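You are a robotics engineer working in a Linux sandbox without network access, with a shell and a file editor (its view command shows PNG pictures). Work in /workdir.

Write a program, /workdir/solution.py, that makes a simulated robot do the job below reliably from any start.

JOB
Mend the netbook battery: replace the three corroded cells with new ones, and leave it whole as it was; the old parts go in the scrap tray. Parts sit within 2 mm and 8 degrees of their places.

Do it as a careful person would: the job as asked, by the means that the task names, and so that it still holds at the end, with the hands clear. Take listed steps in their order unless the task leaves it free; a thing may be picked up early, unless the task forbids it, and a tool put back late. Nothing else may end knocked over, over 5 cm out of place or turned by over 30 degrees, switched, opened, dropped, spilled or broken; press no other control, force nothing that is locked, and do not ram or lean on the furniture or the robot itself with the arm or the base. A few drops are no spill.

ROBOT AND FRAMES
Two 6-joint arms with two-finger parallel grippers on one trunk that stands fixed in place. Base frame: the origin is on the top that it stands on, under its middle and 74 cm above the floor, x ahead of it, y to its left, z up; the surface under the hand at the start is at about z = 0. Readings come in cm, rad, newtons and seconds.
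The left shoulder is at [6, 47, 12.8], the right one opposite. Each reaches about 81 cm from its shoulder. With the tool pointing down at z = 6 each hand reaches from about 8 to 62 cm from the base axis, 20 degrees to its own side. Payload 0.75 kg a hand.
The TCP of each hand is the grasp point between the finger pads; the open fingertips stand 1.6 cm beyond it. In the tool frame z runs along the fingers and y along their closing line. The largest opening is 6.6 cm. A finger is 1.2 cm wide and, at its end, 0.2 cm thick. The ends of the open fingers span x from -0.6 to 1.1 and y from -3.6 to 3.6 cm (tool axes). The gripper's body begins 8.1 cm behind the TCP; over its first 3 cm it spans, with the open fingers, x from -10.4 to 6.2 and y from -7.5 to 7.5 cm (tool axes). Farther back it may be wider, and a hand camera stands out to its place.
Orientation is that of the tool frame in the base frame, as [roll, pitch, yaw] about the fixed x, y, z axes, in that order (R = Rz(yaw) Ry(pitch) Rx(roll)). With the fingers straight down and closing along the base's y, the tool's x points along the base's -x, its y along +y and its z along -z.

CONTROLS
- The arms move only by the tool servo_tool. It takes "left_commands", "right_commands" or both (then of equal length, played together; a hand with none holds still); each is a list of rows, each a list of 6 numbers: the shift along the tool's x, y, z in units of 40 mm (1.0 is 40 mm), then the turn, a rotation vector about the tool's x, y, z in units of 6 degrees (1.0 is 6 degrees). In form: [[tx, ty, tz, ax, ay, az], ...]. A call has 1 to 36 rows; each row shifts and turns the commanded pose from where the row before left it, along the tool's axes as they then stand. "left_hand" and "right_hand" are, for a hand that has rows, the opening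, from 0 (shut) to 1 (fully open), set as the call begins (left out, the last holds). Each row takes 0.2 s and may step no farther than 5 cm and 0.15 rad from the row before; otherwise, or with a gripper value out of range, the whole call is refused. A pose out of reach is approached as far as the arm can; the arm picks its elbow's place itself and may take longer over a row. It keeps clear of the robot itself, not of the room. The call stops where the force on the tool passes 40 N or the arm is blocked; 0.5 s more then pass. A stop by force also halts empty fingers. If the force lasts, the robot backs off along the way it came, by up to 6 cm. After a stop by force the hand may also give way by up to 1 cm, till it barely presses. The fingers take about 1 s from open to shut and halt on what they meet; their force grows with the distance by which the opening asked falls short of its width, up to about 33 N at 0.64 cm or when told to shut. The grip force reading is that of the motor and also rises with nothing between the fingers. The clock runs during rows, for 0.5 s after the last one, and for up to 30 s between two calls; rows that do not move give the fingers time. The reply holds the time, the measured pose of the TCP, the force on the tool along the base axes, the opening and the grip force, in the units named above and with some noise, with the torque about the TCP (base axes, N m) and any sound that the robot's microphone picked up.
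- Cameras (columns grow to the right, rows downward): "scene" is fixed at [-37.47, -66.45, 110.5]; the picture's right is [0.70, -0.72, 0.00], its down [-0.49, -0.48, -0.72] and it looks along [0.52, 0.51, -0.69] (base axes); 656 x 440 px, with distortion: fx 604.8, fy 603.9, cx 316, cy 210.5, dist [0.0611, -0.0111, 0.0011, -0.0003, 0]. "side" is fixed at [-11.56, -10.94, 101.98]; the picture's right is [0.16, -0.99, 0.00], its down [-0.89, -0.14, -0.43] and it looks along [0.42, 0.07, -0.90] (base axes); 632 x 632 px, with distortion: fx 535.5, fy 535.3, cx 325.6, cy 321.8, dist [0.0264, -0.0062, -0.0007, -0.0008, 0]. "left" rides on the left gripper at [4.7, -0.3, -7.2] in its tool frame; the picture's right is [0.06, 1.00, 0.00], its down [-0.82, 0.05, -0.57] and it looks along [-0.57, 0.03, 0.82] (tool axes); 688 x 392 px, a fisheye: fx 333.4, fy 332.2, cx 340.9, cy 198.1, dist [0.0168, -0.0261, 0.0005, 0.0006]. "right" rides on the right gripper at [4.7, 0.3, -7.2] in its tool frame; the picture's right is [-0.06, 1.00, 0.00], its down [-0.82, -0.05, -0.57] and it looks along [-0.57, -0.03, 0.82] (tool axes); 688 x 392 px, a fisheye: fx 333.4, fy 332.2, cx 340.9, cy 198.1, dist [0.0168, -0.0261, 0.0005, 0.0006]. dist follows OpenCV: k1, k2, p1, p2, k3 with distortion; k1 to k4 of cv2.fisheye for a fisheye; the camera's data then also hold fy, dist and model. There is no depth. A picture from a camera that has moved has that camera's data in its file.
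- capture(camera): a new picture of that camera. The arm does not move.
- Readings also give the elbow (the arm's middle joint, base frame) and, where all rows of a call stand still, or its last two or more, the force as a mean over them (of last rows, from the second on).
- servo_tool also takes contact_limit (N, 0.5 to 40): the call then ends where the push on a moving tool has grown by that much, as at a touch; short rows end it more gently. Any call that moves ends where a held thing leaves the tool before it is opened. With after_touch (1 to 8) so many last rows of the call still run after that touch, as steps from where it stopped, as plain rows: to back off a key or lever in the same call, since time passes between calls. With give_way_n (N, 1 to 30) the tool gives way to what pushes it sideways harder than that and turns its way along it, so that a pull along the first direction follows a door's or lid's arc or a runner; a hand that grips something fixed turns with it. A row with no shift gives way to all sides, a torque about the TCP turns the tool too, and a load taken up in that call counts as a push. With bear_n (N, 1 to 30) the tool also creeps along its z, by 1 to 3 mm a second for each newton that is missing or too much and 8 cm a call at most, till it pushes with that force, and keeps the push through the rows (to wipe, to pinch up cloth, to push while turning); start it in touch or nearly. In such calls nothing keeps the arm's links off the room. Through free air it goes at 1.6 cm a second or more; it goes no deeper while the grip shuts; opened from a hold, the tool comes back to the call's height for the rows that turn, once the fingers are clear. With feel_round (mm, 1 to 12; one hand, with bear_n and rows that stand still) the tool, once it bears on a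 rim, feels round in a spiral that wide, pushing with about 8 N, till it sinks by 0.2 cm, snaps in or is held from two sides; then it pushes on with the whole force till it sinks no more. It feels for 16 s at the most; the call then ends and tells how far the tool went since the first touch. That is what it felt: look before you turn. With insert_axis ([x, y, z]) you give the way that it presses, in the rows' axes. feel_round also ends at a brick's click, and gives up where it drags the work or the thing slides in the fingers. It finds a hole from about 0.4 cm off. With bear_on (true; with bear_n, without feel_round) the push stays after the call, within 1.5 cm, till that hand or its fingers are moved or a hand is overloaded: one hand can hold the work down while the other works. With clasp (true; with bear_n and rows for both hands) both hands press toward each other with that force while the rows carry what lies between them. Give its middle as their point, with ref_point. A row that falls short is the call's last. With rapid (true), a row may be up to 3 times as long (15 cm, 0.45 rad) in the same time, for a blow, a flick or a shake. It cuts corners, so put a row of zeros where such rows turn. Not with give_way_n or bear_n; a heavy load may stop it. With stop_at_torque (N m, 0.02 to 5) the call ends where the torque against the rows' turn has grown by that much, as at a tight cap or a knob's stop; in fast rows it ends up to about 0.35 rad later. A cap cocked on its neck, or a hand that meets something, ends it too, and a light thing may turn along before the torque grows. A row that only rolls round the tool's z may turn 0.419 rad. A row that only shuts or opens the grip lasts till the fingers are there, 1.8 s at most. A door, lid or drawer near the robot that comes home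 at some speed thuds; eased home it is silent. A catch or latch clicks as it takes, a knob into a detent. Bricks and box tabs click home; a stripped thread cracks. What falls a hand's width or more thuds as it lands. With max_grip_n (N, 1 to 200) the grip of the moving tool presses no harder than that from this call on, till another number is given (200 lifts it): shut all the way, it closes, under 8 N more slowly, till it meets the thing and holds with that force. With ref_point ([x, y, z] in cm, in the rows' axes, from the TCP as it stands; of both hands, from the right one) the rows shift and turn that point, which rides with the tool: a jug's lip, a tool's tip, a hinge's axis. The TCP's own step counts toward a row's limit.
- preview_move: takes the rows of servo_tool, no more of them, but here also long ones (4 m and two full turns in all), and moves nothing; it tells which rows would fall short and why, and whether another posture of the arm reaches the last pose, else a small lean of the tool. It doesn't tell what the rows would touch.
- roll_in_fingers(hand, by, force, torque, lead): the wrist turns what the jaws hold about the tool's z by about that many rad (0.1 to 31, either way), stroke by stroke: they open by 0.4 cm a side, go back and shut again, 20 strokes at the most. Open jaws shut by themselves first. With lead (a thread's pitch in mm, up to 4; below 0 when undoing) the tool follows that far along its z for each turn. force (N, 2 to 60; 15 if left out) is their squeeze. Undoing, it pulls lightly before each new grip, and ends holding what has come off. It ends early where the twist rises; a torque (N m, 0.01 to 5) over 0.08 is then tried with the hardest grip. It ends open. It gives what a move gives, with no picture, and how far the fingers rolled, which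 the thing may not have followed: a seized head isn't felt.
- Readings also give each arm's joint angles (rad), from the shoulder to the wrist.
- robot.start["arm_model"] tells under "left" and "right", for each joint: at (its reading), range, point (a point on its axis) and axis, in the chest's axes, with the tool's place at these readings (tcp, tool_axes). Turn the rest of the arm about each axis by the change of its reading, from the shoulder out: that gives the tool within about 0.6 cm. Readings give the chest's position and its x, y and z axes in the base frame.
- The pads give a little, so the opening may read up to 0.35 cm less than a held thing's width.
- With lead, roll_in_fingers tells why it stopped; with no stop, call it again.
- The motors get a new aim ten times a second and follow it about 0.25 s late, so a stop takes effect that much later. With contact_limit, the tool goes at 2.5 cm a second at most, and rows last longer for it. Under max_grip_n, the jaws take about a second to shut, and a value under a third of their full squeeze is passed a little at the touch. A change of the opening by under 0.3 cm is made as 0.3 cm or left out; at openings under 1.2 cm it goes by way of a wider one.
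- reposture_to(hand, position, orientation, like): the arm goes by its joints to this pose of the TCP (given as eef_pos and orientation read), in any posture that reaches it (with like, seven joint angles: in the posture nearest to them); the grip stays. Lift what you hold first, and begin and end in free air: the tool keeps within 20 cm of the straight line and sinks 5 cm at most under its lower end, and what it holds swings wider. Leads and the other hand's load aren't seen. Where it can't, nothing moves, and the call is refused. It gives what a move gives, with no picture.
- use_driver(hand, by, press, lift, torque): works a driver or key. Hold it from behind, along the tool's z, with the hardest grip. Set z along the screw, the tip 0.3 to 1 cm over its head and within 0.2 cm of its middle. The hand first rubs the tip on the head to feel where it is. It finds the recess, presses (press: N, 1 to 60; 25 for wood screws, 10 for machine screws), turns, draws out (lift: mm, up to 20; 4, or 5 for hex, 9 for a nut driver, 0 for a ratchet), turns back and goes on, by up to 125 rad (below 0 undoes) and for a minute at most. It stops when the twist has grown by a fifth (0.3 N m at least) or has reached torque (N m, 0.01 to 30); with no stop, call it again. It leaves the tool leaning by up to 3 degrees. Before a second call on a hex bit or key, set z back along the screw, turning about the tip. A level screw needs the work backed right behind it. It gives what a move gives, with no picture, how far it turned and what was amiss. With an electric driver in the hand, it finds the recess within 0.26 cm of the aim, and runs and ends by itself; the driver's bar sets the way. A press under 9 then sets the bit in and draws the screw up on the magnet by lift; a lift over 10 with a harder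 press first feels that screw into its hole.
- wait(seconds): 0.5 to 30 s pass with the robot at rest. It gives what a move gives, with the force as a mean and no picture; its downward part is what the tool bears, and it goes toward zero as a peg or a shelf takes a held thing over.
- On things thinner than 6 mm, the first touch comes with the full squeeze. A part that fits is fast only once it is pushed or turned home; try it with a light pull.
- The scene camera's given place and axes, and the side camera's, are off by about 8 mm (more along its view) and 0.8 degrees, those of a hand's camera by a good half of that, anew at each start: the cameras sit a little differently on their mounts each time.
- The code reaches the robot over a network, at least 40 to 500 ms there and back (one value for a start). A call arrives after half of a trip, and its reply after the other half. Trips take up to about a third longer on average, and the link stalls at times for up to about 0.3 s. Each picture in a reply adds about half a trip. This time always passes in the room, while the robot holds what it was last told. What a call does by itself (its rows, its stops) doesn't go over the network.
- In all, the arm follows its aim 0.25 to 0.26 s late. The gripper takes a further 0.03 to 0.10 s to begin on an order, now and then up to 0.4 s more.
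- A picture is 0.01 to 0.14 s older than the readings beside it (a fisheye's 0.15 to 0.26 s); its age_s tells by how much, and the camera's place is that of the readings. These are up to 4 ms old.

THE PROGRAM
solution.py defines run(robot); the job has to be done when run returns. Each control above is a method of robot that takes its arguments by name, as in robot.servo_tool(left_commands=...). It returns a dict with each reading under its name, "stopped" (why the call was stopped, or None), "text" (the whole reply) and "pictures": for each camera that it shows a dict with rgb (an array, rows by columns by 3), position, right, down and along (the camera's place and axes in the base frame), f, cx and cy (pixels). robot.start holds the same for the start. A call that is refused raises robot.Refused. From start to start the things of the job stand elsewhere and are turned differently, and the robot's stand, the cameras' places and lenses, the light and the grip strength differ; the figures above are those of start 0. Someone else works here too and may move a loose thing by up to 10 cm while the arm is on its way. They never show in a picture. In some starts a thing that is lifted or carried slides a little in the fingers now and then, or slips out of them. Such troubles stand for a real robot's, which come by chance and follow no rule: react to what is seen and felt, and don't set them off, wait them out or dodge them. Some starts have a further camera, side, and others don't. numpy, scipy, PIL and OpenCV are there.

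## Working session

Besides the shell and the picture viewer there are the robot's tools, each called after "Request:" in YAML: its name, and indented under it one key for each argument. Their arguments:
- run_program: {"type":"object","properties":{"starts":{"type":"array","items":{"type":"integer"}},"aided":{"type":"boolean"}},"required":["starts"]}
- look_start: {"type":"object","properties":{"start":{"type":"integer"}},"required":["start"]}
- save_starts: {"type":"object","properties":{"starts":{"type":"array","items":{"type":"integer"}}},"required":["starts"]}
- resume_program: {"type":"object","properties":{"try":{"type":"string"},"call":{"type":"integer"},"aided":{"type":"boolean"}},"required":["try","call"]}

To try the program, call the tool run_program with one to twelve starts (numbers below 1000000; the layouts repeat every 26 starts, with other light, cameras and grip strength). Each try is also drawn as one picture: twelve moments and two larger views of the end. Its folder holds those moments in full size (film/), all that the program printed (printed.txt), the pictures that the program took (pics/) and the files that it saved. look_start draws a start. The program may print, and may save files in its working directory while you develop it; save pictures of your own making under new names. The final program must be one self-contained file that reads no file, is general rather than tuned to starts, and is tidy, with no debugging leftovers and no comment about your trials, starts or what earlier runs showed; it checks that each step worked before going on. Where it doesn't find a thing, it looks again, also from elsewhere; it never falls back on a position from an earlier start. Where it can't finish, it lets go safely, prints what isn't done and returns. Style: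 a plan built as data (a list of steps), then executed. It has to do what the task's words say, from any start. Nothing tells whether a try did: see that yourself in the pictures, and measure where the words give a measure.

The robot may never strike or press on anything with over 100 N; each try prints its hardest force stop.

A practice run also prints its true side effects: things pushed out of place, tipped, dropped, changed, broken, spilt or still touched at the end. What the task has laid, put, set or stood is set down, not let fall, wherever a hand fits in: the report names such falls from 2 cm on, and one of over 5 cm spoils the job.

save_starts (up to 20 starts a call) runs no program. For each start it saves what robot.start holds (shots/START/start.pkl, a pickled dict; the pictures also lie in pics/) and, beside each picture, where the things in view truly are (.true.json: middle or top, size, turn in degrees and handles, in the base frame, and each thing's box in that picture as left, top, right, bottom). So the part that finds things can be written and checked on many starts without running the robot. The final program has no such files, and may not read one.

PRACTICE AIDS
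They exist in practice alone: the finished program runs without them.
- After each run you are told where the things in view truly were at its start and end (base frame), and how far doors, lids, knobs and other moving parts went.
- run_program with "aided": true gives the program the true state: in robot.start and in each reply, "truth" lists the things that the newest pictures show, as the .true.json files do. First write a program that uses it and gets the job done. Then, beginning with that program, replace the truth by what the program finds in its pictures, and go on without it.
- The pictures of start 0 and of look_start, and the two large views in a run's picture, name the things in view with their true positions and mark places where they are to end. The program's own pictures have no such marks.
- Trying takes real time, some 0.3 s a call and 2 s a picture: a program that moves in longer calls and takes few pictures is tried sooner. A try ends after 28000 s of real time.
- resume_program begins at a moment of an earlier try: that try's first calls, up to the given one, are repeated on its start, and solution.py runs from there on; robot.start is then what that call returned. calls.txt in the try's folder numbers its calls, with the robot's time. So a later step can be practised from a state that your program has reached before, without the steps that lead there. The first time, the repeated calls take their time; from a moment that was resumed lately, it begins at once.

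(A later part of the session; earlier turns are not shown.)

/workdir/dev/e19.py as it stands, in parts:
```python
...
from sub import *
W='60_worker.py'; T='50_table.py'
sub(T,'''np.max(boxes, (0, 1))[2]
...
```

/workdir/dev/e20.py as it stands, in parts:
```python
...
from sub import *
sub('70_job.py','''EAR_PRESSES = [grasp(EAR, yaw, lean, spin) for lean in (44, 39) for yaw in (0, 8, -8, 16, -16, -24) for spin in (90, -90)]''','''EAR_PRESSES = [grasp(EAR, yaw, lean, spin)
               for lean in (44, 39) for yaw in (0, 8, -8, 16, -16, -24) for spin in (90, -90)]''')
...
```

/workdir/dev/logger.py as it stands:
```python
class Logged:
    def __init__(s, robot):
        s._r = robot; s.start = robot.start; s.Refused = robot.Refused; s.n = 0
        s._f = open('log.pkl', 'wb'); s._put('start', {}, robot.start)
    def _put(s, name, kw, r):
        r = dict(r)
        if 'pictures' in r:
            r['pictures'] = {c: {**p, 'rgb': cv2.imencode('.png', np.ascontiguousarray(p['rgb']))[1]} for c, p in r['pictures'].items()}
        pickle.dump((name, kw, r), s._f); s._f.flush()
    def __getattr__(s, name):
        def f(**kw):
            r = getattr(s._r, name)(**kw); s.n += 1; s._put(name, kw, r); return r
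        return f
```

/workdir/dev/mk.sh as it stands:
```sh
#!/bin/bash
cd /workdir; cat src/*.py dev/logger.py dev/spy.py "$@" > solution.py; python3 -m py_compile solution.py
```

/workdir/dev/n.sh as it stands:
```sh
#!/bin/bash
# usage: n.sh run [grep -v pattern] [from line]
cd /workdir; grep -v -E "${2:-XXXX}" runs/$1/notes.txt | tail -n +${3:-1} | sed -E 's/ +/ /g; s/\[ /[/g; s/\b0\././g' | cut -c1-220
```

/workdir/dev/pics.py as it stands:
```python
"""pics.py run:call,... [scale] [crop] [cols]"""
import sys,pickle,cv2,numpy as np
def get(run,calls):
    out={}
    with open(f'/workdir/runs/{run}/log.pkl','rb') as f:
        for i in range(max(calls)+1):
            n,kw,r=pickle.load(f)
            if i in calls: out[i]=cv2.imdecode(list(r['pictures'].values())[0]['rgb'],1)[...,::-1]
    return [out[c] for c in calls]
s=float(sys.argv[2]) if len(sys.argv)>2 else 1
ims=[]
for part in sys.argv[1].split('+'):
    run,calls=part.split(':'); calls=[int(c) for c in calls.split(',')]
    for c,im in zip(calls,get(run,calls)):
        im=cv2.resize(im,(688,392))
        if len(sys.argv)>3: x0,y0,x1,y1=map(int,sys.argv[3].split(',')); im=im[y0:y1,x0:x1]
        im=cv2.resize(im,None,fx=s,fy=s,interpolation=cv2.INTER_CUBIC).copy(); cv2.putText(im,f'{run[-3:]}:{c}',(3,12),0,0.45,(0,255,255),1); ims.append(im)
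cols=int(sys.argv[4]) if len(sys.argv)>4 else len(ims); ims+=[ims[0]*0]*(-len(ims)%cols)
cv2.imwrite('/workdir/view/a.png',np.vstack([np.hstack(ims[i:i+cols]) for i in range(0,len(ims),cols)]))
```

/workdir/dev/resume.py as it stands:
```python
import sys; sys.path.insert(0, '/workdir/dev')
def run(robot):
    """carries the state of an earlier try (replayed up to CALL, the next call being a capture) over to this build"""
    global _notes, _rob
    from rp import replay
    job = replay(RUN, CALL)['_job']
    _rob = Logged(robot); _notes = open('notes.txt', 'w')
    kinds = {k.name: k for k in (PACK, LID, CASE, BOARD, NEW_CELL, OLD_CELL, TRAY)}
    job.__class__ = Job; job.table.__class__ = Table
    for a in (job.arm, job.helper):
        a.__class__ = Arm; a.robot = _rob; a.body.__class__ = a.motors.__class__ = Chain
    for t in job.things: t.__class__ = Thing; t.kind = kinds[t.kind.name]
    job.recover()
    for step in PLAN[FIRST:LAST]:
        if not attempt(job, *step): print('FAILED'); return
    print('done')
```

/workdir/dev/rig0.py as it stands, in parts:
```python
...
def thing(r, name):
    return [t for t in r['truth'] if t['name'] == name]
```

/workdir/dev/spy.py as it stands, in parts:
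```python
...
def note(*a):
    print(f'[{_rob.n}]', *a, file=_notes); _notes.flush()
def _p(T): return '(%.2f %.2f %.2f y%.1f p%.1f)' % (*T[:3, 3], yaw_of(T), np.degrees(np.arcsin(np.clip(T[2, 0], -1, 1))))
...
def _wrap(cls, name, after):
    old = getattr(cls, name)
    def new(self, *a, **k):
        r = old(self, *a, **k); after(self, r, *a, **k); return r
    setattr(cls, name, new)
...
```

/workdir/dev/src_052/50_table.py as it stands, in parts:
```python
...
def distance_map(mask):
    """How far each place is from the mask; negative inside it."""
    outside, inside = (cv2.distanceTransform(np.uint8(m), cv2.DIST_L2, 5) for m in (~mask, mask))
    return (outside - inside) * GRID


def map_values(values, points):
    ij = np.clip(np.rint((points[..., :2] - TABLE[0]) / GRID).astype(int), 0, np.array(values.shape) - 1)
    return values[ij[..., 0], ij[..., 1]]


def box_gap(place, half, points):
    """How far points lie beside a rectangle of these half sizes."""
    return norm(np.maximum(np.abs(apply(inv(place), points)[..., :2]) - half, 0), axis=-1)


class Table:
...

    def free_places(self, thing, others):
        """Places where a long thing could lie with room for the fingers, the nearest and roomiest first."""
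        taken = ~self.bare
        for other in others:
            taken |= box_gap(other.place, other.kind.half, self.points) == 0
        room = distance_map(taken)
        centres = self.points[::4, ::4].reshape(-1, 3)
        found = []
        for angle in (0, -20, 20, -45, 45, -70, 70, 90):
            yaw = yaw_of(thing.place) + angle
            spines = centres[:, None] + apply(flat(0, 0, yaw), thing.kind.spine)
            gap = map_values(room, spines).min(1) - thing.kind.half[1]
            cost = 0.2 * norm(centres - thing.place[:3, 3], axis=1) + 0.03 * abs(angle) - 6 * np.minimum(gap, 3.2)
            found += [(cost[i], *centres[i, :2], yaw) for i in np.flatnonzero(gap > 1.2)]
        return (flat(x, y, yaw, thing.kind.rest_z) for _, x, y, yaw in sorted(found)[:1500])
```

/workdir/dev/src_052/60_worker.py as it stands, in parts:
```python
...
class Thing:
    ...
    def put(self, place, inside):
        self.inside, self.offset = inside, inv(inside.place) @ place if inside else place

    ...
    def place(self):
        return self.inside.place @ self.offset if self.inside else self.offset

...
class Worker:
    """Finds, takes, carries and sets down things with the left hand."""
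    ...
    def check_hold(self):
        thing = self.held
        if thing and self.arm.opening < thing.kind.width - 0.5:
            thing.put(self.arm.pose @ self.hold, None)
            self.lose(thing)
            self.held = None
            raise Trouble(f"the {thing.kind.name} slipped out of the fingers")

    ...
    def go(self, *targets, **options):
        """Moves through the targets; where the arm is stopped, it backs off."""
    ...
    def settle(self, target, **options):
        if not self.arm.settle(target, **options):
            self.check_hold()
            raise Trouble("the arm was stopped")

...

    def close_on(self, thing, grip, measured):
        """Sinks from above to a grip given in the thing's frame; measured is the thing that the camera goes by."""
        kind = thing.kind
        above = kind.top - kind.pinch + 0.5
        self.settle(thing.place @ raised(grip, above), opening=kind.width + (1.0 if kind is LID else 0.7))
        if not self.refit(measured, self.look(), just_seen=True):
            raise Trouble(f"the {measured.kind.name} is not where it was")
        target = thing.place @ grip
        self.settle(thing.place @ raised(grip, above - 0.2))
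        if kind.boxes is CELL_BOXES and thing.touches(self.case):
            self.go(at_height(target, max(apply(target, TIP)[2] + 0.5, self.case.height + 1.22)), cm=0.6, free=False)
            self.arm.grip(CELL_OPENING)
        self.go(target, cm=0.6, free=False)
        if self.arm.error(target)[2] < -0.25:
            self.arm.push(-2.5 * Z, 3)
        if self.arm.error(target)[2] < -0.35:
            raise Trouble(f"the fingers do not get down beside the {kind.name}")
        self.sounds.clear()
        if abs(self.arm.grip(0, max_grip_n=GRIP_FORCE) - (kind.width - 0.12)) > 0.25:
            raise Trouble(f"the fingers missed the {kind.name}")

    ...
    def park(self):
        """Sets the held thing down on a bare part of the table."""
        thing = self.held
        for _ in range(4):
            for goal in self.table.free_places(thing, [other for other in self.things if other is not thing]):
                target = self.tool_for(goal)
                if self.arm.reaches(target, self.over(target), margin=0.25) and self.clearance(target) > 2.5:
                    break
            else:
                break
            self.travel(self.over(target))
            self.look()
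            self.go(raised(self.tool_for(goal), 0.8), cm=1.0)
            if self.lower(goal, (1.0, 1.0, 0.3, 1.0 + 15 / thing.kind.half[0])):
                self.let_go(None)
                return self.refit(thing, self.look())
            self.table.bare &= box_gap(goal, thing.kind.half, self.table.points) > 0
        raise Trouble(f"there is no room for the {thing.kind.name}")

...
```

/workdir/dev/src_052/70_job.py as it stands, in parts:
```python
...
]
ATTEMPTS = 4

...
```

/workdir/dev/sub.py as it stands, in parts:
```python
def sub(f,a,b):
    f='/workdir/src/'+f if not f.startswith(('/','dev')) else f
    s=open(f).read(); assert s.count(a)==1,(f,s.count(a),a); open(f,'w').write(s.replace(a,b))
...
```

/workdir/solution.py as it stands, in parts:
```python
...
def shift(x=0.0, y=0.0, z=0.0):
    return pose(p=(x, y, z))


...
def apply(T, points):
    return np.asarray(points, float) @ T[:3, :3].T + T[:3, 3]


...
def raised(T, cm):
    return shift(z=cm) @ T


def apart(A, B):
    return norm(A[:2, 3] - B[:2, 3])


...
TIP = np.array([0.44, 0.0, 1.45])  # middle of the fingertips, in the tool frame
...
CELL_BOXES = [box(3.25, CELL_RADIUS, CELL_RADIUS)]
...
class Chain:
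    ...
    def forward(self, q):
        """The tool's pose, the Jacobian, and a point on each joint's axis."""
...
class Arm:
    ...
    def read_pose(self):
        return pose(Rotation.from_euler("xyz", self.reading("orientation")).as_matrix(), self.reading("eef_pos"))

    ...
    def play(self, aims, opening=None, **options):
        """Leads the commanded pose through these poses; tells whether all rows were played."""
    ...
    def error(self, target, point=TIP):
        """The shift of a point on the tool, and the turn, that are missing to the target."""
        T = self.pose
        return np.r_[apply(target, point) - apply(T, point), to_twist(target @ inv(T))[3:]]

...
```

View /workdir/view/a.png

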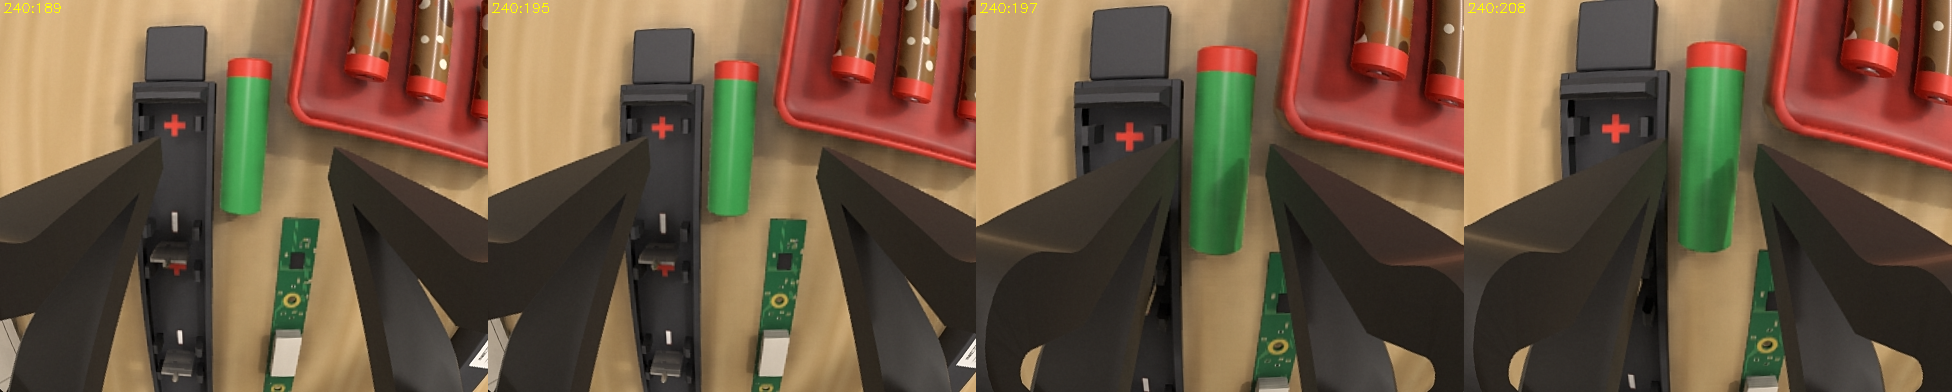

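```bash
cd /workdir; cat > dev/ed.py <<'EOF'
import sys; sys.path.insert(0,'/workdir/dev')
from sub import *
W='60_worker.py'
sub('50_table.py','''    def free_places(self, thing, others):
        """Places where a long thing could lie with room for the fingers, the nearest and roomiest first."""
        taken = ~self.bare
        for other in others:
            taken |= box_gap(other.place, other.kind.half, self.points) == 0
        room = distance_map(taken)
''','''    def room_for(self, thing, things):
        """How far each place is from all that is not bare table, this one of the things left aside."""
        taken = ~self.bare
        for other in things:
            if other is not thing:
                taken |= box_gap(other.place, other.kind.half, self.points) == 0
        return distance_map(taken)

    def free_places(self, thing, things):
        """Places where a long thing could lie with room for the fingers, the nearest and roomiest first."""
        room = self.room_for(thing, things)
''')
sub(W,'''self.table.free_places(thing, [other for other in self.things if other is not thing])''','''self.table.free_places(thing, self.things)''')
sub(W,'''    def close_on(self, thing, grip, measured):''','''    def draw_aside(self, cell):
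        """Draws a cell that lies between the open fingers to the side where the table has more room."""
        room, across = self.table.room_for(cell, self.things), cell.place[:3, 1]
        side = max((across, -across), key=lambda side: map_values(room, cell.place[:3, 3] + 2.2 * side))
        start = raised(self.arm.pose, 0.25)
        self.go(raised(start, 0.5), cm=0.25, free=False)
        self.settle(start)
        self.go(shift(*1.4 * side) @ start, cm=0.25, free=False)
        cell.put(shift(*side) @ cell.place, None)

    def close_on(self, thing, grip, measured):''')
sub(W,'''        if self.arm.error(target)[2] < -0.35:
''','''        if self.arm.error(target)[2] < -0.35:
            if kind.boxes is CELL_BOXES and not thing.inside and thing.height < 0.2:
                self.draw_aside(thing)
''')
sub('70_job.py','ATTEMPTS = 4','ATTEMPTS = 6')
EOF
python3 dev/ed.py
cat > dev/fault3.py <<'EOF'
# drops cells on their way, where they pass close by the case, the tray, the lid, the board or another cell
_F = {'armed': False, 'rng': None}
_go = Worker.go
def _faulty_go(s, *a, **k):
    if s.held and _F['armed'] and s.held.kind.boxes is CELL_BOXES and apart(s.arm.pose, a[0]) > 2:
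        path = [s.arm.body.forward(q)[0] for q in s.arm.body.path(s.arm.q, a[0], 0.2, 2)]
        def near(T):
            c = (T @ s.hold)[:3, 3]
            gaps = [box_gap(o.place, o.kind.half, [c])[0] for o in s.things if o is not s.held and not o.inside]
            return 0.2 < min(gaps) < 1.6 and (T @ s.hold)[2, 3] > 3.5
        spots = [T for T in path if near(T)]
        if spots and _F['rng'].random() < 0.7:
            _F['armed'] = False
            _go(s, spots[_F['rng'].integers(len(spots))], **k)
            note('DROP', s.held.kind.name, _p(s.arm.pose @ s.hold))
            s.arm.play([s.arm.aim] * 3, s.held.kind.width + 1.2); s.arm.play([s.arm.aim] * 3, 0)
            s.check_hold()
    _go(s, *a, **k)
Worker.go = _faulty_go
_attempt2 = attempt
def attempt(job, title, action, *a):
    if _F['rng'] is None: _F['rng'] = np.random.default_rng(int(abs(job.arm.read_pose[0, 3]) * 100) + SEED)
    _F['armed'] = True
    return _attempt2(job, title, action, *a)
EOF
cat >> dev/spy.py <<'EOF'
_wrap(Worker, 'draw_aside', lambda s, r, c: note('  DRAWN', _p(c.place), 'tip', apply(s.arm.pose, TIP)))
_wrap(Worker, 'make_room', lambda s, r, c, g: r and note('  NUDGED near', _p(c.place)))
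EOF
sed -i 's/|DROP|/|DRAWN|NUDGED|DROP|/' dev/sum.sh
dev/mk.sh; (echo; echo "RUN, CALL, FIRST, LAST = '053_start240', 184, 7, 8"; cat dev/resume.py) >> solution.py
```

```text
(no output)
```

Request:
resume_program:
  try: "053_start240"
  call: 184

```text
start 240: the program ran to its end; ended at 417 s after 87 calls; force stops 0; side effects: none; picture: runs/054_start240/film.png
truly, at the start (base frame, cm): green cell middle [38.3, 28.7, 0.9], turned 94.0 degrees; green cell middle [19.1, 25.5, 0.9], turned -96.0 degrees; green cell middle [9.6, 32.4, 0.9], turned -112.0 degrees; battery lid middle [30.6, 18.0, 2.2], turned -90.0 degrees; scrap tray top [19.0, 3.5, 0.4], turned -96.0 degrees; scrap tray middle [19.0, 3.5, 1.2], turned -96.0 degrees; cell rest middle [32.6, 41.5, 0.7], turned -90.0 degrees; battery case middle [30.6, 18.0, 1.4], turned -90.0 degrees; battery leaflet middle [53.1, 6.0, 13.3], turned -85.0 degrees
truly, at the end (base frame, cm): protection board middle [24.5, 20.9, 0.5], turned -89.0 degrees; green cell middle [38.3, 28.7, 0.9], turned 94.0 degrees; green cell middle [30.5, 10.7, 1.2], turned -89.0 degrees; green cell middle [9.6, 32.4, 0.9], turned -112.0 degrees; battery lid middle [9.4, 16.3, 1.3], turned -109.0 degrees; corroded cell middle [18.8, 2.7, 1.3], turned 86.0 degrees; corroded cell middle [21.8, 2.3, 1.3], turned 85.0 degrees; corroded cell middle [14.8, 3.0, 1.3], turned 85.0 degrees; scrap tray top [18.4, 2.7, 0.4], turned -94.0 degrees; battery case middle [30.5, 17.7, 1.4], turned -89.0 degrees; scrap tray middle [18.4, 2.7, 1.2], turned -94.0 degrees; battery leaflet middle [53.1, 6.0, 13.3], turned -85.0 degrees; cell rest middle [32.6, 41.5, 0.7], turned -90.0 degrees
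lay new cell 1 in, red end to plus: the new cell slipped out of the fingers
log ends
lay new cell 1 in, red end to plus: the fingers do not get down beside the 
lay new cell 1 in, red end to plus: the new cell slipped out of the fingers
lay new cell 1 in, red end to plus: the fingers do not get down beside the 
done
```

```bash
cd /workdir; grep -E "DRAWN|NUDGED|TROUBLE|push|refit new|recognise" runs/054_start240/notes.txt | cut -c1-100; dev/mk.sh; (echo; echo SEED=1; cat dev/fault3.py) >> solution.py
```

```text
[2]   recognise new cell True (29.44 10.44 0.83 y-88.3 p0.0)
[6]   refit new cell OK (29.43 10.37 0.83 y-88.3 p0.0) sh 1.00 iv 1.00 n 104 sd [0.01 0.01 0.05] d [
[9]   NUDGED near (29.43 10.37 0.83 y-88.3 p0.0)
[12]   refit new cell OK (29.43 10.36 0.85 y-88.4 p0.0) sh 1.00 iv 1.00 n 104 sd [0.01 0.01 0.05] d 
[14]   refit new cell OK (29.43 10.33 0.86 y-88.3 p0.0) sh 1.00 iv 1.00 n 104 sd [0.01 0.01 0.03] d 
[17]    push l -2.5 tip [29.61 10.04  1.02] [ 2.9 -2.7 13.3]  True
[20]   DRAWN (28.43 10.30 0.86 y-88.3 p0.0) tip [28.41 10.03  1.23]
[20] TROUBLE the fingers do not get down beside the new cell ['fit_cell:1713', 'take:1360', 'close_o
[25]   refit new cell OK (28.22 10.32 0.86 y-88.3 p0.0) sh 1.00 iv 1.00 n 104 sd [0.01 0.01 0.04] d 
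[27]   NUDGED near (28.22 10.32 0.86 y-88.3 p0.0)
[30]   refit new cell OK (28.22 10.30 0.87 y-88.7 p0.0) sh 1.00 iv 1.00 n 104 sd [0.01 0.01 0.05] d 
[32]   refit new cell OK (28.22 10.30 0.87 y-88.3 p0.0) sh 1.00 iv 1.00 n 104 sd [0.01 0.01 0.03] d 
[36] TROUBLE the new cell slipped out of the fingers ['fit_cell:1713', 'take:1362', '_spy_lift:1929'
[40]   recognise new cell True (28.37 10.34 0.84 y-87.7 p0.0)
[44]   refit new cell OK (28.32 10.34 0.91 y-87.6 p0.0) sh 0.97 iv 1.00 n 102 sd [0.02 0.01 0.04] d 
[48]   refit new cell OK (28.33 10.33 0.96 y-87.7 p0.0) sh 0.94 iv 1.00 n 100 sd [0.01 0.01 0.02] d 
[53]    push l -2.5 tip [28.69  9.71  2.3 ] [ 0.8  0.2 33.5]  True
[57]   DRAWN (29.32 10.37 0.96 y-87.7 p0.0) tip [29.93  9.8   2.38]
[57] TROUBLE the fingers do not get down beside the new cell ['fit_cell:1713', 'take:1360', 'close_o
[62]   refit new cell OK (28.33 10.33 0.91 y-87.7 p0.0) sh 0.97 iv 1.00 n 102 sd [0.02 0.01 0.04] d 
[64]   refit new cell OK (28.32 10.31 0.91 y-87.7 p0.0) sh 0.94 iv 1.00 n 100 sd [0.02 0.01 0.04] d 
[66]   refit new cell OK (28.31 10.31 0.90 y-87.7 p0.0) sh 0.91 iv 1.00 n 98 sd [0.02 0.01 0.04] d [
[69]   refit new cell OK (28.30 10.34 0.97 y-87.7 p0.0) sh 0.93 iv 1.00 n 99 sd [0.01 0.01 0.02] d [
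```

Request:
run_program:
  starts: [230,232,234,235,236,238,239,233]

```text
start 230: the program ran to its end; ended at 642 s after 442 calls; force stops 0; side effects: none; picture: runs/055_start230/film.png
truly, at the start (base frame, cm): green cell middle [45.6, 36.5, 0.9], turned -81.0 degrees; green cell middle [20.6, 41.4, 0.9], turned -119.0 degrees; green cell middle [39.6, 12.2, 0.9], turned -90.0 degrees; battery lid middle [30.6, 18.0, 2.2], turned -90.0 degrees; scrap tray top [24.6, -7.5, 0.4], turned -114.0 degrees; cell rest middle [32.6, 41.5, 0.7], turned -90.0 degrees; battery case middle [30.6, 18.0, 1.4], turned -90.0 degrees
truly, at the end (base frame, cm): green cell middle [30.8, 17.7, 1.2], turned -89.0 degrees; green cell middle [30.7, 24.6, 1.2], turned -88.0 degrees; green cell middle [31.0, 10.8, 1.1], turned -89.0 degrees; battery lid middle [30.8, 17.7, 2.2], turned -89.0 degrees; corroded cell middle [24.8, -7.7, 1.3], turned -112.0 degrees; corroded cell middle [27.6, -8.8, 1.3], turned -112.0 degrees; corroded cell middle [21.8, -6.7, 1.3], turned -113.0 degrees; scrap tray top [24.7, -7.6, 0.4], turned -113.0 degrees; cell rest middle [32.6, 41.5, 0.7], turned -90.0 degrees; battery case middle [30.8, 17.7, 1.4], turned -89.0 degrees; scrap tray middle [24.7, -7.6, 1.2], turned -113.0 degrees; battery leaflet middle [58.0, 9.4, 13.3], turned -81.0 degrees
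put corroded cell 1 in the scrap tray: the corroded cell slipped out of the
put corroded cell 2 in the scrap tray: the corroded cell slipped out of the
put corroded cell 3 in the scrap tray: the corroded cell slipped out of the
lay new cell 3 in, red end to plus: the new cell slipped out of the fingers
The battery is mended.

start 232: the program ran to its end; ended at 615 s after 427 calls; force stops 0; side effects: none; picture: runs/055_start232/film.png
truly, at the start (base frame, cm): green cell middle [38.3, 26.4, 0.9], turned -163.0 degrees; green cell middle [15.1, 23.7, 0.9], turned -20.0 degrees; green cell middle [39.9, 15.3, 0.9], turned 143.0 degrees; battery lid middle [30.6, 18.0, 2.2], turned -90.0 degrees; scrap tray top [34.4, -10.7, 0.4], turned -67.0 degrees; scrap tray middle [34.4, -10.7, 1.2], turned -67.0 degrees; battery case middle [30.6, 18.0, 1.4], turned -90.0 degrees; cell rest middle [32.6, 41.5, 0.7], turned -90.0 degrees; battery leaflet middle [58.1, 30.8, 13.3], turned -81.0 degrees
truly, at the end (base frame, cm): green cell middle [30.5, 17.9, 1.2], turned -89.0 degrees; green cell middle [30.5, 24.8, 1.2], turned -89.0 degrees; green cell middle [30.6, 11.0, 1.2], turned -90.0 degrees; battery lid middle [30.5, 17.9, 2.2], turned -89.0 degrees; corroded cell middle [34.2, -11.3, 1.3], turned -77.0 degrees; corroded cell middle [31.1, -11.9, 1.3], turned -77.0 degrees; corroded cell middle [37.4, -9.8, 1.3], turned -68.0 degrees; scrap tray top [34.5, -10.8, 0.4], turned -67.0 degrees; battery case middle [30.5, 17.9, 1.4], turned -89.0 degrees; cell rest middle [32.6, 41.5, 0.7], turned -90.0 degrees; scrap tray middle [34.5, -10.8, 1.2], turned -67.0 degrees; battery leaflet middle [58.1, 30.8, 13.3], turned -81.0 degrees
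put corroded cell 2 in the scrap tray: the corroded cell slipped out of the
put corroded cell 3 in the scrap tray: the corroded cell slipped out of the
lay new cell 2 in, red end to plus: the new cell slipped out of the fingers
lay new cell 3 in, red end to plus: the new cell slipped out of the fingers
The battery is mended.

start 234: the program ran to its end; ended at 658 s after 438 calls; force stops 0; side effects: none; picture: runs/055_start234/film.png
truly, at the start (base frame, cm): green cell middle [36.2, 26.8, 0.9], turned 53.0 degrees; green cell middle [17.1, 20.0, 0.9], turned -59.0 degrees; green cell middle [17.7, 31.1, 0.9], turned -153.0 degrees; battery lid middle [25.6, 18.0, 2.2], turned -90.0 degrees; scrap tray top [25.5, -5.8, 0.4], turned -118.0 degrees; scrap tray middle [25.5, -5.8, 1.2], turned -118.0 degrees; battery case middle [25.6, 18.0, 1.4], turned -90.0 degrees; cell rest middle [27.6, 41.5, 0.7], turned -90.0 degrees; battery leaflet middle [56.0, 8.8, 13.3], turned -94.0 degrees
truly, at the end (base frame, cm): protection board middle [17.4, 5.5, 0.5], turned -109.0 degrees; green cell middle [4.6, 3.3, 0.9], turned -43.0 degrees; green cell middle [25.8, 11.4, 1.2], turned -91.0 degrees; green cell middle [26.0, 18.3, 1.2], turned -91.0 degrees; battery lid middle [38.9, 10.8, 1.3], turned -101.0 degrees; corroded cell middle [25.8, -8.2, 1.3], turned 52.0 degrees; corroded cell middle [28.5, -9.8, 1.3], turned -118.0 degrees; corroded cell middle [23.2, -7.0, 1.3], turned -118.0 degrees; scrap tray top [25.8, -8.3, 0.4], turned -118.0 degrees; battery case middle [26.0, 18.4, 1.4], turned -91.0 degrees; cell rest middle [27.6, 41.5, 0.7], turned -90.0 degrees; scrap tray middle [25.8, -8.3, 1.2], turned -118.0 degrees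; battery leaflet middle [56.0, 8.8, 13.3], turned -94.0 degrees
put corroded cell 1 in the scrap tray: the corroded cell slipped out of the
put corroded cell 2 in the scrap tray: the corroded cell slipped out of the
put corroded cell 2 in the scrap tray: the fingers do not get down beside t
put corroded cell 3 in the scrap tray: the corroded cell slipped out of the
put corroded cell 3 in the scrap tray: the fingers do not get down beside t
lay new cell 1 in, red end to plus: the new cell slipped out of the fingers
lay new cell 2 in, red end to plus: the new cell slipped out of the fingers
lay new cell 3 in, red end to plus: the arm was stopped on its way
lay new cell 3 in, red end to plus: the arm was stopped on its way
lay new cell 3 in, red end to plus: the arm was stopped on its way
lay new cell 3 in, red end to plus: the arm was stopped on its way
lay new cell 3 in, red end to plus: the arm was stopped on its way
lay new cell 3 in, red end to plus: the arm was stopped on its way
Not done: lay new cell 3 in, red end to plus; put the board back; put the l

start 235: the program ran to its end; ended at 1189 s after 606 calls; force stops 0; side effects: none; picture: runs/055_start235/film.png
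truly, at the start (base frame, cm): green cell middle [25.7, 35.4, 0.9], turned -139.0 degrees; green cell middle [27.4, 20.0, 0.9], turned 59.0 degrees; green cell middle [11.5, 28.5, 0.9], turned 61.0 degrees; battery lid middle [20.6, 18.0, 2.2], turned -90.0 degrees; scrap tray top [23.5, -10.0, 0.4], turned -59.0 degrees; cell rest middle [25.4, 43.0, 0.7], turned -82.0 degrees; battery leaflet middle [49.1, 15.0, 13.3], turned -95.0 degrees; battery case middle [20.6, 18.0, 1.4], turned -90.0 degrees; scrap tray middle [23.5, -10.0, 1.2], turned -59.0 degrees
truly, at the end (base frame, cm): green cell middle [20.9, 18.9, 1.2], turned -91.0 degrees; green cell middle [21.0, 25.8, 1.2], turned -91.0 degrees; green cell middle [20.8, 12.1, 1.2], turned -90.0 degrees; battery lid middle [20.9, 18.9, 2.2], turned -91.0 degrees; corroded cell middle [22.5, -9.9, 1.3], turned 120.0 degrees; corroded cell middle [26.2, -8.6, 1.3], turned -59.0 degrees; corroded cell middle [19.5, -12.6, 1.3], turned 121.0 degrees; scrap tray top [23.5, -10.2, 0.4], turned -60.0 degrees; cell rest middle [25.4, 43.0, 0.7], turned -82.0 degrees; battery case middle [20.9, 18.9, 1.4], turned -91.0 degrees; battery leaflet middle [49.1, 15.0, 13.3], turned -95.0 degrees; scrap tray middle [23.5, -10.2, 1.2], turned -60.0 degrees
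put corroded cell 1 in the scrap tray: the corroded cell slipped out of the
put corroded cell 2 in the scrap tray: the corroded cell slipped out of the
put corroded cell 2 in the scrap tray: the corroded cell sticks in the case
put corroded cell 2 in the scrap tray: the corroded cell sticks in the case
put corroded cell 2 in the scrap tray: the corroded cell sticks in the case
lay new cell 1 in, red end to plus: the new cell slipped out of the fingers
lay new cell 2 in, red end to plus: the new cell slipped out of the fingers
lay new cell 3 in, red end to plus: the new cell slipped out of the fingers
The battery is mended.

start 236: the program ran to its end; ended at 810 s after 463 calls; force stops 0; side effects: none; picture: runs/055_start236/film.png
truly, at the start (base frame, cm): green cell middle [37.5, 20.9, 0.9], turned -126.0 degrees; green cell middle [18.3, 18.5, 0.9], turned -30.0 degrees; green cell middle [22.1, 26.7, 0.9], turned 52.0 degrees; battery lid middle [30.6, 18.0, 2.2], turned -90.0 degrees; scrap tray top [21.7, -6.1, 0.4], turned -67.0 degrees; cell rest middle [32.6, 41.5, 0.7], turned -90.0 degrees; battery case middle [30.6, 18.0, 1.4], turned -90.0 degrees; battery leaflet middle [53.7, 9.4, 13.3], turned -95.0 degrees
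truly, at the end (base frame, cm): green cell middle [29.9, 25.0, 1.2], turned -88.0 degrees; green cell middle [30.4, 11.2, 1.2], turned -88.0 degrees; green cell middle [30.1, 18.0, 1.2], turned -88.0 degrees; battery lid middle [30.1, 18.1, 2.2], turned -88.0 degrees; corroded cell middle [21.2, -7.2, 1.3], turned 109.0 degrees; corroded cell middle [24.6, -6.3, 1.3], turned -72.0 degrees; corroded cell middle [18.2, -8.6, 1.3], turned -71.0 degrees; scrap tray top [21.7, -7.2, 0.4], turned -72.0 degrees; battery case middle [30.1, 18.1, 1.4], turned -88.0 degrees; cell rest middle [32.6, 41.5, 0.7], turned -90.0 degrees; scrap tray middle [21.7, -7.2, 1.2], turned -72.0 degrees; battery leaflet middle [54.2, 9.2, 13.3], turned -95.0 degrees
put corroded cell 3 in the scrap tray: the corroded cell slipped out of the
lay new cell 1 in, red end to plus: the new cell slipped out of the fingers
lay new cell 2 in, red end to plus: the new cell slipped out of the fingers
lay new cell 3 in, red end to plus: the new cell slipped out of the fingers
The battery is mended.

start 238: the program ran to its end; ended at 1123 s after 675 calls; force stops 0; side effects: none; picture: runs/055_start238/film.png
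truly, at the start (base frame, cm): green cell middle [45.8, 49.3, 0.9], turned -174.0 degrees; green cell middle [40.0, 17.9, 0.9], turned -104.0 degrees; green cell middle [23.1, 29.2, 0.9], turned -69.0 degrees; battery lid middle [30.6, 18.0, 2.2], turned -90.0 degrees; scrap tray top [29.9, -6.2, 0.4], turned -67.0 degrees; cell rest middle [32.6, 41.5, 0.7], turned -90.0 degrees; battery case middle [30.6, 18.0, 1.4], turned -90.0 degrees; battery leaflet middle [57.9, 13.1, 13.3], turned -94.0 degrees
truly, at the end (base frame, cm): protection board middle [31.7, 17.3, 2.6], turned -87.0 degrees; green cell middle [31.3, 24.3, 1.1], turned -87.0 degrees; green cell middle [31.6, 17.3, 1.2], turned -88.0 degrees; green cell middle [32.0, 10.5, 1.2], turned -87.0 degrees; battery lid middle [21.1, 22.2, 1.3], turned -89.0 degrees; corroded cell middle [30.5, -8.0, 1.3], turned -74.0 degrees; corroded cell middle [27.0, -8.6, 1.3], turned -74.0 degrees; corroded cell middle [33.9, -6.4, 1.3], turned -63.0 degrees; scrap tray top [30.4, -7.9, 0.4], turned -74.0 degrees; cell rest middle [32.6, 41.5, 0.7], turned -90.0 degrees; battery case middle [31.6, 17.4, 1.4], turned -87.0 degrees; scrap tray middle [30.4, -7.9, 1.2], turned -74.0 degrees; battery leaflet middle [57.9, 13.1, 13.3], turned -94.0 degrees
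put corroded cell 1 in the scrap tray: the corroded cell slipped out of the
put corroded cell 2 in the scrap tray: the corroded cell slipped out of the
put corroded cell 3 in the scrap tray: the corroded cell slipped out of the
lay new cell 1 in, red end to plus: the new cell slipped out of the fingers
lay new cell 2 in, red end to plus: the new cell slipped out of the fingers
lay new cell 2 in, red end to plus: the case is not where it was
lay new cell 2 in, red end to plus: the case is not where it was
lay new cell 3 in, red end to plus: the new cell slipped out of the fingers
lay new cell 3 in, red end to plus: the fingers do not get down beside the 
put the lid on: the lid is not to be found
put the lid on: the lid is not to be found
put the lid on: the lid is not to be found
put the lid on: the lid is not to be found
put the lid on: the lid is not to be found
put the lid on: the lid is not to be found
Not done: put the lid on; press the lid till it clicks; look the work over;

start 239: the program ran to its end; ended at 875 s after 644 calls; force stops 0; side effects: none; picture: runs/055_start239/film.png
truly, at the start (base frame, cm): green cell middle [37.9, 22.6, 0.9], turned -83.0 degrees; green cell middle [24.4, 5.8, 0.9], turned 118.0 degrees; green cell middle [10.1, 23.6, 0.9], turned 30.0 degrees; battery lid middle [30.6, 18.0, 2.2], turned -90.0 degrees; scrap tray top [29.7, -7.5, 0.4], turned -59.0 degrees; scrap tray middle [29.7, -7.5, 1.2], turned -59.0 degrees; battery case middle [30.6, 18.0, 1.4], turned -90.0 degrees; cell rest middle [32.6, 41.5, 0.7], turned -90.0 degrees; battery leaflet middle [59.8, 8.8, 13.3], turned -89.0 degrees
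truly, at the end (base frame, cm): protection board middle [30.7, 17.9, 2.6], turned -89.0 degrees; green cell middle [30.6, 17.9, 1.2], turned -89.0 degrees; green cell middle [30.8, 11.0, 1.2], turned -89.0 degrees; green cell middle [30.6, 24.7, 1.2], turned -89.0 degrees; battery lid middle [19.6, 24.1, 1.8], turned -108.0 degrees; corroded cell middle [30.1, -9.2, 1.3], turned -58.0 degrees; corroded cell middle [32.4, -8.4, 1.3], turned 112.0 degrees; corroded cell middle [26.0, -11.0, 1.3], turned -66.0 degrees; scrap tray top [29.9, -9.3, 0.4], turned -68.0 degrees; battery case middle [30.6, 17.9, 1.4], turned -89.0 degrees; cell rest middle [32.6, 41.5, 0.7], turned -90.0 degrees; scrap tray middle [29.9, -9.3, 1.2], turned -68.0 degrees; battery leaflet middle [59.8, 8.8, 13.3], turned -89.0 degrees
put corroded cell 2 in the scrap tray: the corroded cell slipped out of the
put corroded cell 3 in the scrap tray: the corroded cell slipped out of the
put corroded cell 3 in the scrap tray: the corroded cell is not to be found
put corroded cell 3 in the scrap tray: the corroded cell is not to be found
put corroded cell 3 in the scrap tray: the corroded cell is not to be found
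lay new cell 1 in, red end to plus: the new cell slipped out of the fingers
lay new cell 2 in, red end to plus: the new cell slipped out of the fingers
lay new cell 3 in, red end to plus: the new cell slipped out of the fingers
put the lid on: the lid is not to be found
put the lid on: the lid is not to be found
put the lid on: the lid is not to be found
put the lid on: the lid is not to be found
put the lid on: the lid is not to be found
put the lid on: the lid is not to be found
Not done: put the lid on; press the lid till it clicks; look the work over;

start 233: the program ran to its end; ended at 464 s after 297 calls; force stops 0; side effects: none; picture: runs/055_start233/film.png
truly, at the start (base frame, cm): green cell middle [14.2, 33.2, 0.9], turned 59.0 degrees; green cell middle [39.2, 19.0, 0.9], turned -114.0 degrees; green cell middle [39.4, 31.7, 0.9], turned 1.0 degrees; battery lid middle [30.6, 18.0, 2.2], turned -90.0 degrees; scrap tray top [35.4, -11.0, 0.4], turned -130.0 degrees; cell rest middle [32.6, 41.5, 0.7], turned -90.0 degrees; battery leaflet middle [56.4, 21.1, 13.3], turned -87.0 degrees; battery case middle [30.6, 18.0, 1.4], turned -90.0 degrees; scrap tray middle [35.4, -11.0, 1.2], turned -130.0 degrees
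truly, at the end (base frame, cm): protection board middle [14.6, 18.0, 0.5], turned -109.0 degrees; green cell middle [14.2, 33.2, 0.9], turned 59.0 degrees; green cell middle [39.2, 19.0, 0.9], turned -114.0 degrees; green cell middle [39.4, 31.7, 0.9], turned 1.0 degrees; battery lid middle [23.6, 17.9, 1.3], turned -89.0 degrees; corroded cell middle [36.6, -11.7, 1.3], turned -128.0 degrees; corroded cell middle [47.0, -0.1, 0.9], turned -75.0 degrees; corroded cell middle [33.3, -9.6, 1.3], turned 52.0 degrees; scrap tray top [35.4, -11.3, 0.4], turned -129.0 degrees; battery case middle [30.5, 18.1, 1.4], turned -89.0 degrees; cell rest middle [32.6, 41.5, 0.7], turned -90.0 degrees; scrap tray middle [35.4, -11.3, 1.2], turned -129.0 degrees; battery leaflet middle [56.5, 21.1, 13.3], turned -87.0 degrees
put corroded cell 1 in the scrap tray: the corroded cell slipped out of the
put corroded cell 2 in the scrap tray: the corroded cell slipped out of the
put corroded cell 3 in the scrap tray: the fingers missed the corroded cell
put corroded cell 3 in the scrap tray: the fingers missed the corroded cell
put corroded cell 3 in the scrap tray: the fingers missed the corroded cell
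put corroded cell 3 in the scrap tray: the fingers missed the corroded cell
put corroded cell 3 in the scrap tray: the fingers missed the corroded cell
put corroded cell 3 in the scrap tray: the fingers missed the corroded cell
Not done: put corroded cell 3 in the scrap tray; read the pole marks; lay n
```

```bash
cd /workdir; t(){ echo "== $1"; dev/n.sh $1 | grep -E "DROP|TROUBLE|STOP|recognise.*True|DRAWN|NUDGED|hangs.*sh (\.[89]|1)|$2" | sed -E "s/ sd \[[^]]*\]//; s/ p-?0?\.0\)/)/; s/ d \[.*//; s/ \['.*//" | grep -v "slipped out" | cut -c1-135; }; t 055_start234 XX | tail -16; t 055_start235 XX | head -16; t 055_start238 "refit lid" | tail -24 | head -19;  t 055_start239 "refit lid" | head -20; t 055_start233 "unseen|grip \(0" | sed -n 3,20p
```

```text
[345] DROP new cell (23.40 19.58 5.90 y-110.3 p0.9)
[353] recognise new cell True (18.01 32.22 .20 y-153.6 p-.9)
[401] recognise new cell True (26.60 12.17 2.72 y-90.3 p-.3)
[405] recognise new cell True (5.34 3.50 .88 y-41.4)
[409] STOP left None ["left hand out of reach, approached as far as the arm can: row 10 (row 10: the arm would meet the robot's body; s
[410] TROUBLE the arm was stopped on its way
[414] STOP left None ["left hand out of reach, approached as far as the arm can: row 20 (row 20: the arm would meet the robot's body; s
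[415] TROUBLE the arm was stopped on its way
[419] STOP left None ["left hand out of reach, approached as far as the arm can: row 20 (row 20: the arm would meet the robot's body; s
[420] TROUBLE the arm was stopped on its way
[424] STOP left None ["left hand out of reach, approached as far as the arm can: row 20 (row 20: the arm would meet the robot's body; s
[425] TROUBLE the arm was stopped on its way
[429] STOP left None ["left hand out of reach, approached as far as the arm can: row 20 (row 20: the arm would meet the robot's body; s
[430] TROUBLE the arm was stopped on its way
[434] STOP left None ["left hand out of reach, approached as far as the arm can: row 20 (row 20: the arm would meet the robot's body; s
[435] TROUBLE the arm was stopped on its way
== 055_start235
[111] DROP corroded cell (19.95 2.81 4.98 y143.7 p-30.2)
[119] recognise corroded cell True (21.71 -.46 .87 y140.4)
[167] DROP corroded cell (24.69 -2.52 4.87 y6.8 p-10.8)
[176] recognise corroded cell True (24.11 3.70 .88 y6.0)
[189] hangs? low end 3.93 prior 4.31 sh .94 iv .18 n 30
[193] hangs? low end 4.10 prior 4.52 sh .97 iv .17 n 29
[197] hangs? low end 4.21 prior 4.48 sh 1.00 iv .17 n 30
[201] TROUBLE the corroded cell sticks in the case
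[207] recognise corroded cell True (24.20 3.93 .89 y5.3)
[220] hangs? low end 4.04 prior 4.18 sh .85 iv .18 n 29
[224] hangs? low end 4.36 prior 4.53 sh .88 iv .19 n 30
[228] hangs? low end 4.38 prior 4.55 sh .91 iv .18 n 29
[232] TROUBLE the corroded cell sticks in the case
[237] recognise corroded cell True (24.35 4.16 .87 y4.9)
[250] hangs? low end 3.77 prior 4.04 sh .85 iv .19 n 29
[258] recognise scrap tray True (31.48 -7.22 .02 y106.6)
[290] DROP new cell (29.11 11.36 5.34 y-88.9 p2.2)
[296] recognise new cell True (24.60 30.39 .87 y-68.5)
[348] recognise new cell True (22.59 11.51 .88 y-93.2)
[362] DROP new cell (29.24 17.90 5.66 y-86.1 p2.5)
[368] recognise new cell True (28.04 18.01 .85 y-87.2)
[384] TROUBLE the case is not where it was
[409] TROUBLE the case is not where it was
[455] DROP new cell (28.40 26.68 5.82 y-91.9 p0.3)
[461] recognise new cell True (28.48 26.14 .85 y-92.1)
[475] DRAWN (27.48 26.17 .86 y-92.0) tip [27.32 26.12 1.24]
[475] TROUBLE the fingers do not get down beside the new cell
[534] refit lid FAIL (18.72 12.67 .05 y-88.8) sh .00 iv .85 n 28
[554] TROUBLE the lid is not to be found
[558] refit lid FAIL (18.72 12.67 .05 y-88.8) sh .00 iv .85 n 28
[578] TROUBLE the lid is not to be found
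[582] refit lid FAIL (18.72 12.67 .05 y-88.8) sh .00 iv .85 n 28
[602] TROUBLE the lid is not to be found
[606] refit lid FAIL (18.72 12.67 .05 y-88.8) sh .00 iv .85 n 22
== 055_start239
[68] refit lid OK (22.09 23.90 .07 y-89.2) sh 1.00 iv .68 n 186
[130] DROP corroded cell (31.72 1.65 4.81 y32.3 p-20.1)
[138] recognise corroded cell True (31.05 .79 .86 y30.9)
[144] NUDGED near (31.06 .74 .86 y31.1)
[186] DROP corroded cell (30.33 2.99 4.77 y-82.2 p0.5)
[214] TROUBLE the corroded cell is not to be found
[238] TROUBLE the corroded cell is not to be found
[262] TROUBLE the corroded cell is not to be found
[270] recognise corroded cell True (26.48 1.14 -.05 y-75.2 p-3.6)
[307] recognise new cell True (22.94 4.97 .86 y116.1)
[322] DROP new cell (27.68 10.77 5.89 y-88.8 p0.9)
[328] recognise new cell True (27.48 10.37 .85 y-88.3)
[369] DROP new cell (28.73 18.84 5.60 y-87.3 p0.4)
[375] recognise new cell True (23.66 18.91 .85 y-93.0)
[421] DROP new cell (19.50 24.52 5.62 y178.2 p-20.5)
[427] recognise new cell True (19.53 24.00 4.50 y175.9 p1.6)
[503] refit lid FAIL (22.09 23.90 .07 y-89.2) sh .03 iv .83 n 16
[523] TROUBLE the lid is not to be found
[527] refit lid FAIL (22.09 23.90 .07 y-89.2) sh .03 iv .84 n 17
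[78] grip (0,) 1.27
[100] grip (0,) 1.69
[104] DROP corroded cell (33.85 -1.29 4.89 y65.1 p-23.9)
[110] unseen .00
[112] recognise corroded cell True (31.22 2.99 .87 y40.2)
[123] grip (0,) 1.69
[136] unseen .02
[148] grip (0,) 1.69
[152] DROP corroded cell (34.17 -1.65 4.96 y-115.9 p1.3)
[158] unseen .02
[160] recognise corroded cell True (48.13 -.32 -.65 y-88.9 p4.0)
[178] recognise corroded cell True (29.68 24.24 2.73 y-90.3 p6.9)
[182] recognise corroded cell True (29.84 24.37 2.50 y-89.3 p6.8)
[197] grip (0,) 1.69
[213] unseen .00
[226] grip (0,) .0
[226] TROUBLE the fingers missed the corroded cell
[239] grip (0,) .0
```

```bash
cd /workdir; dev/n.sh 055_start239 | grep -E "recognise corroded" | sed -n 2,5p | cut -c1-60;  dev/n.sh 055_start238 | grep -E "recognise lid|refit case FAIL" | head -5| cut -c1-100; python3 dev/pics.py 055_start235:189+055_start239:196,198,427+055_start238:536,384+054_start240:48,62 0.9 100,0,588,392 4
```

```text
[194] recognise corroded cell False (30.33 2.92 .90 y-82.3 p
[196] recognise corroded cell False (30.33 2.92 .90 y-82.3 p
[198] recognise corroded cell False (30.33 2.92 .90 y-82.3 p
[200] recognise corroded cell False (30.33 2.92 .90 y-82.3 p
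[384] refit case FAIL (32.09 18.14 .04 y-86.3 p0.0) sh .55 iv .40 n 64 sd [.04 .01 .05] d [. -.01 -.
[409] refit case FAIL (32.07 18.12 .03 y-86.3 p0.0) sh .54 iv .41 n 64 sd [.04 .01 .05] d [. .02 -.0
[536] recognise lid False (18.72 12.67 .05 y-88.8 p0.0)
[538] recognise lid False (18.72 12.67 .05 y-88.8 p0.0)
[540] recognise lid False (18.72 12.67 .05 y-88.8 p0.0)
```

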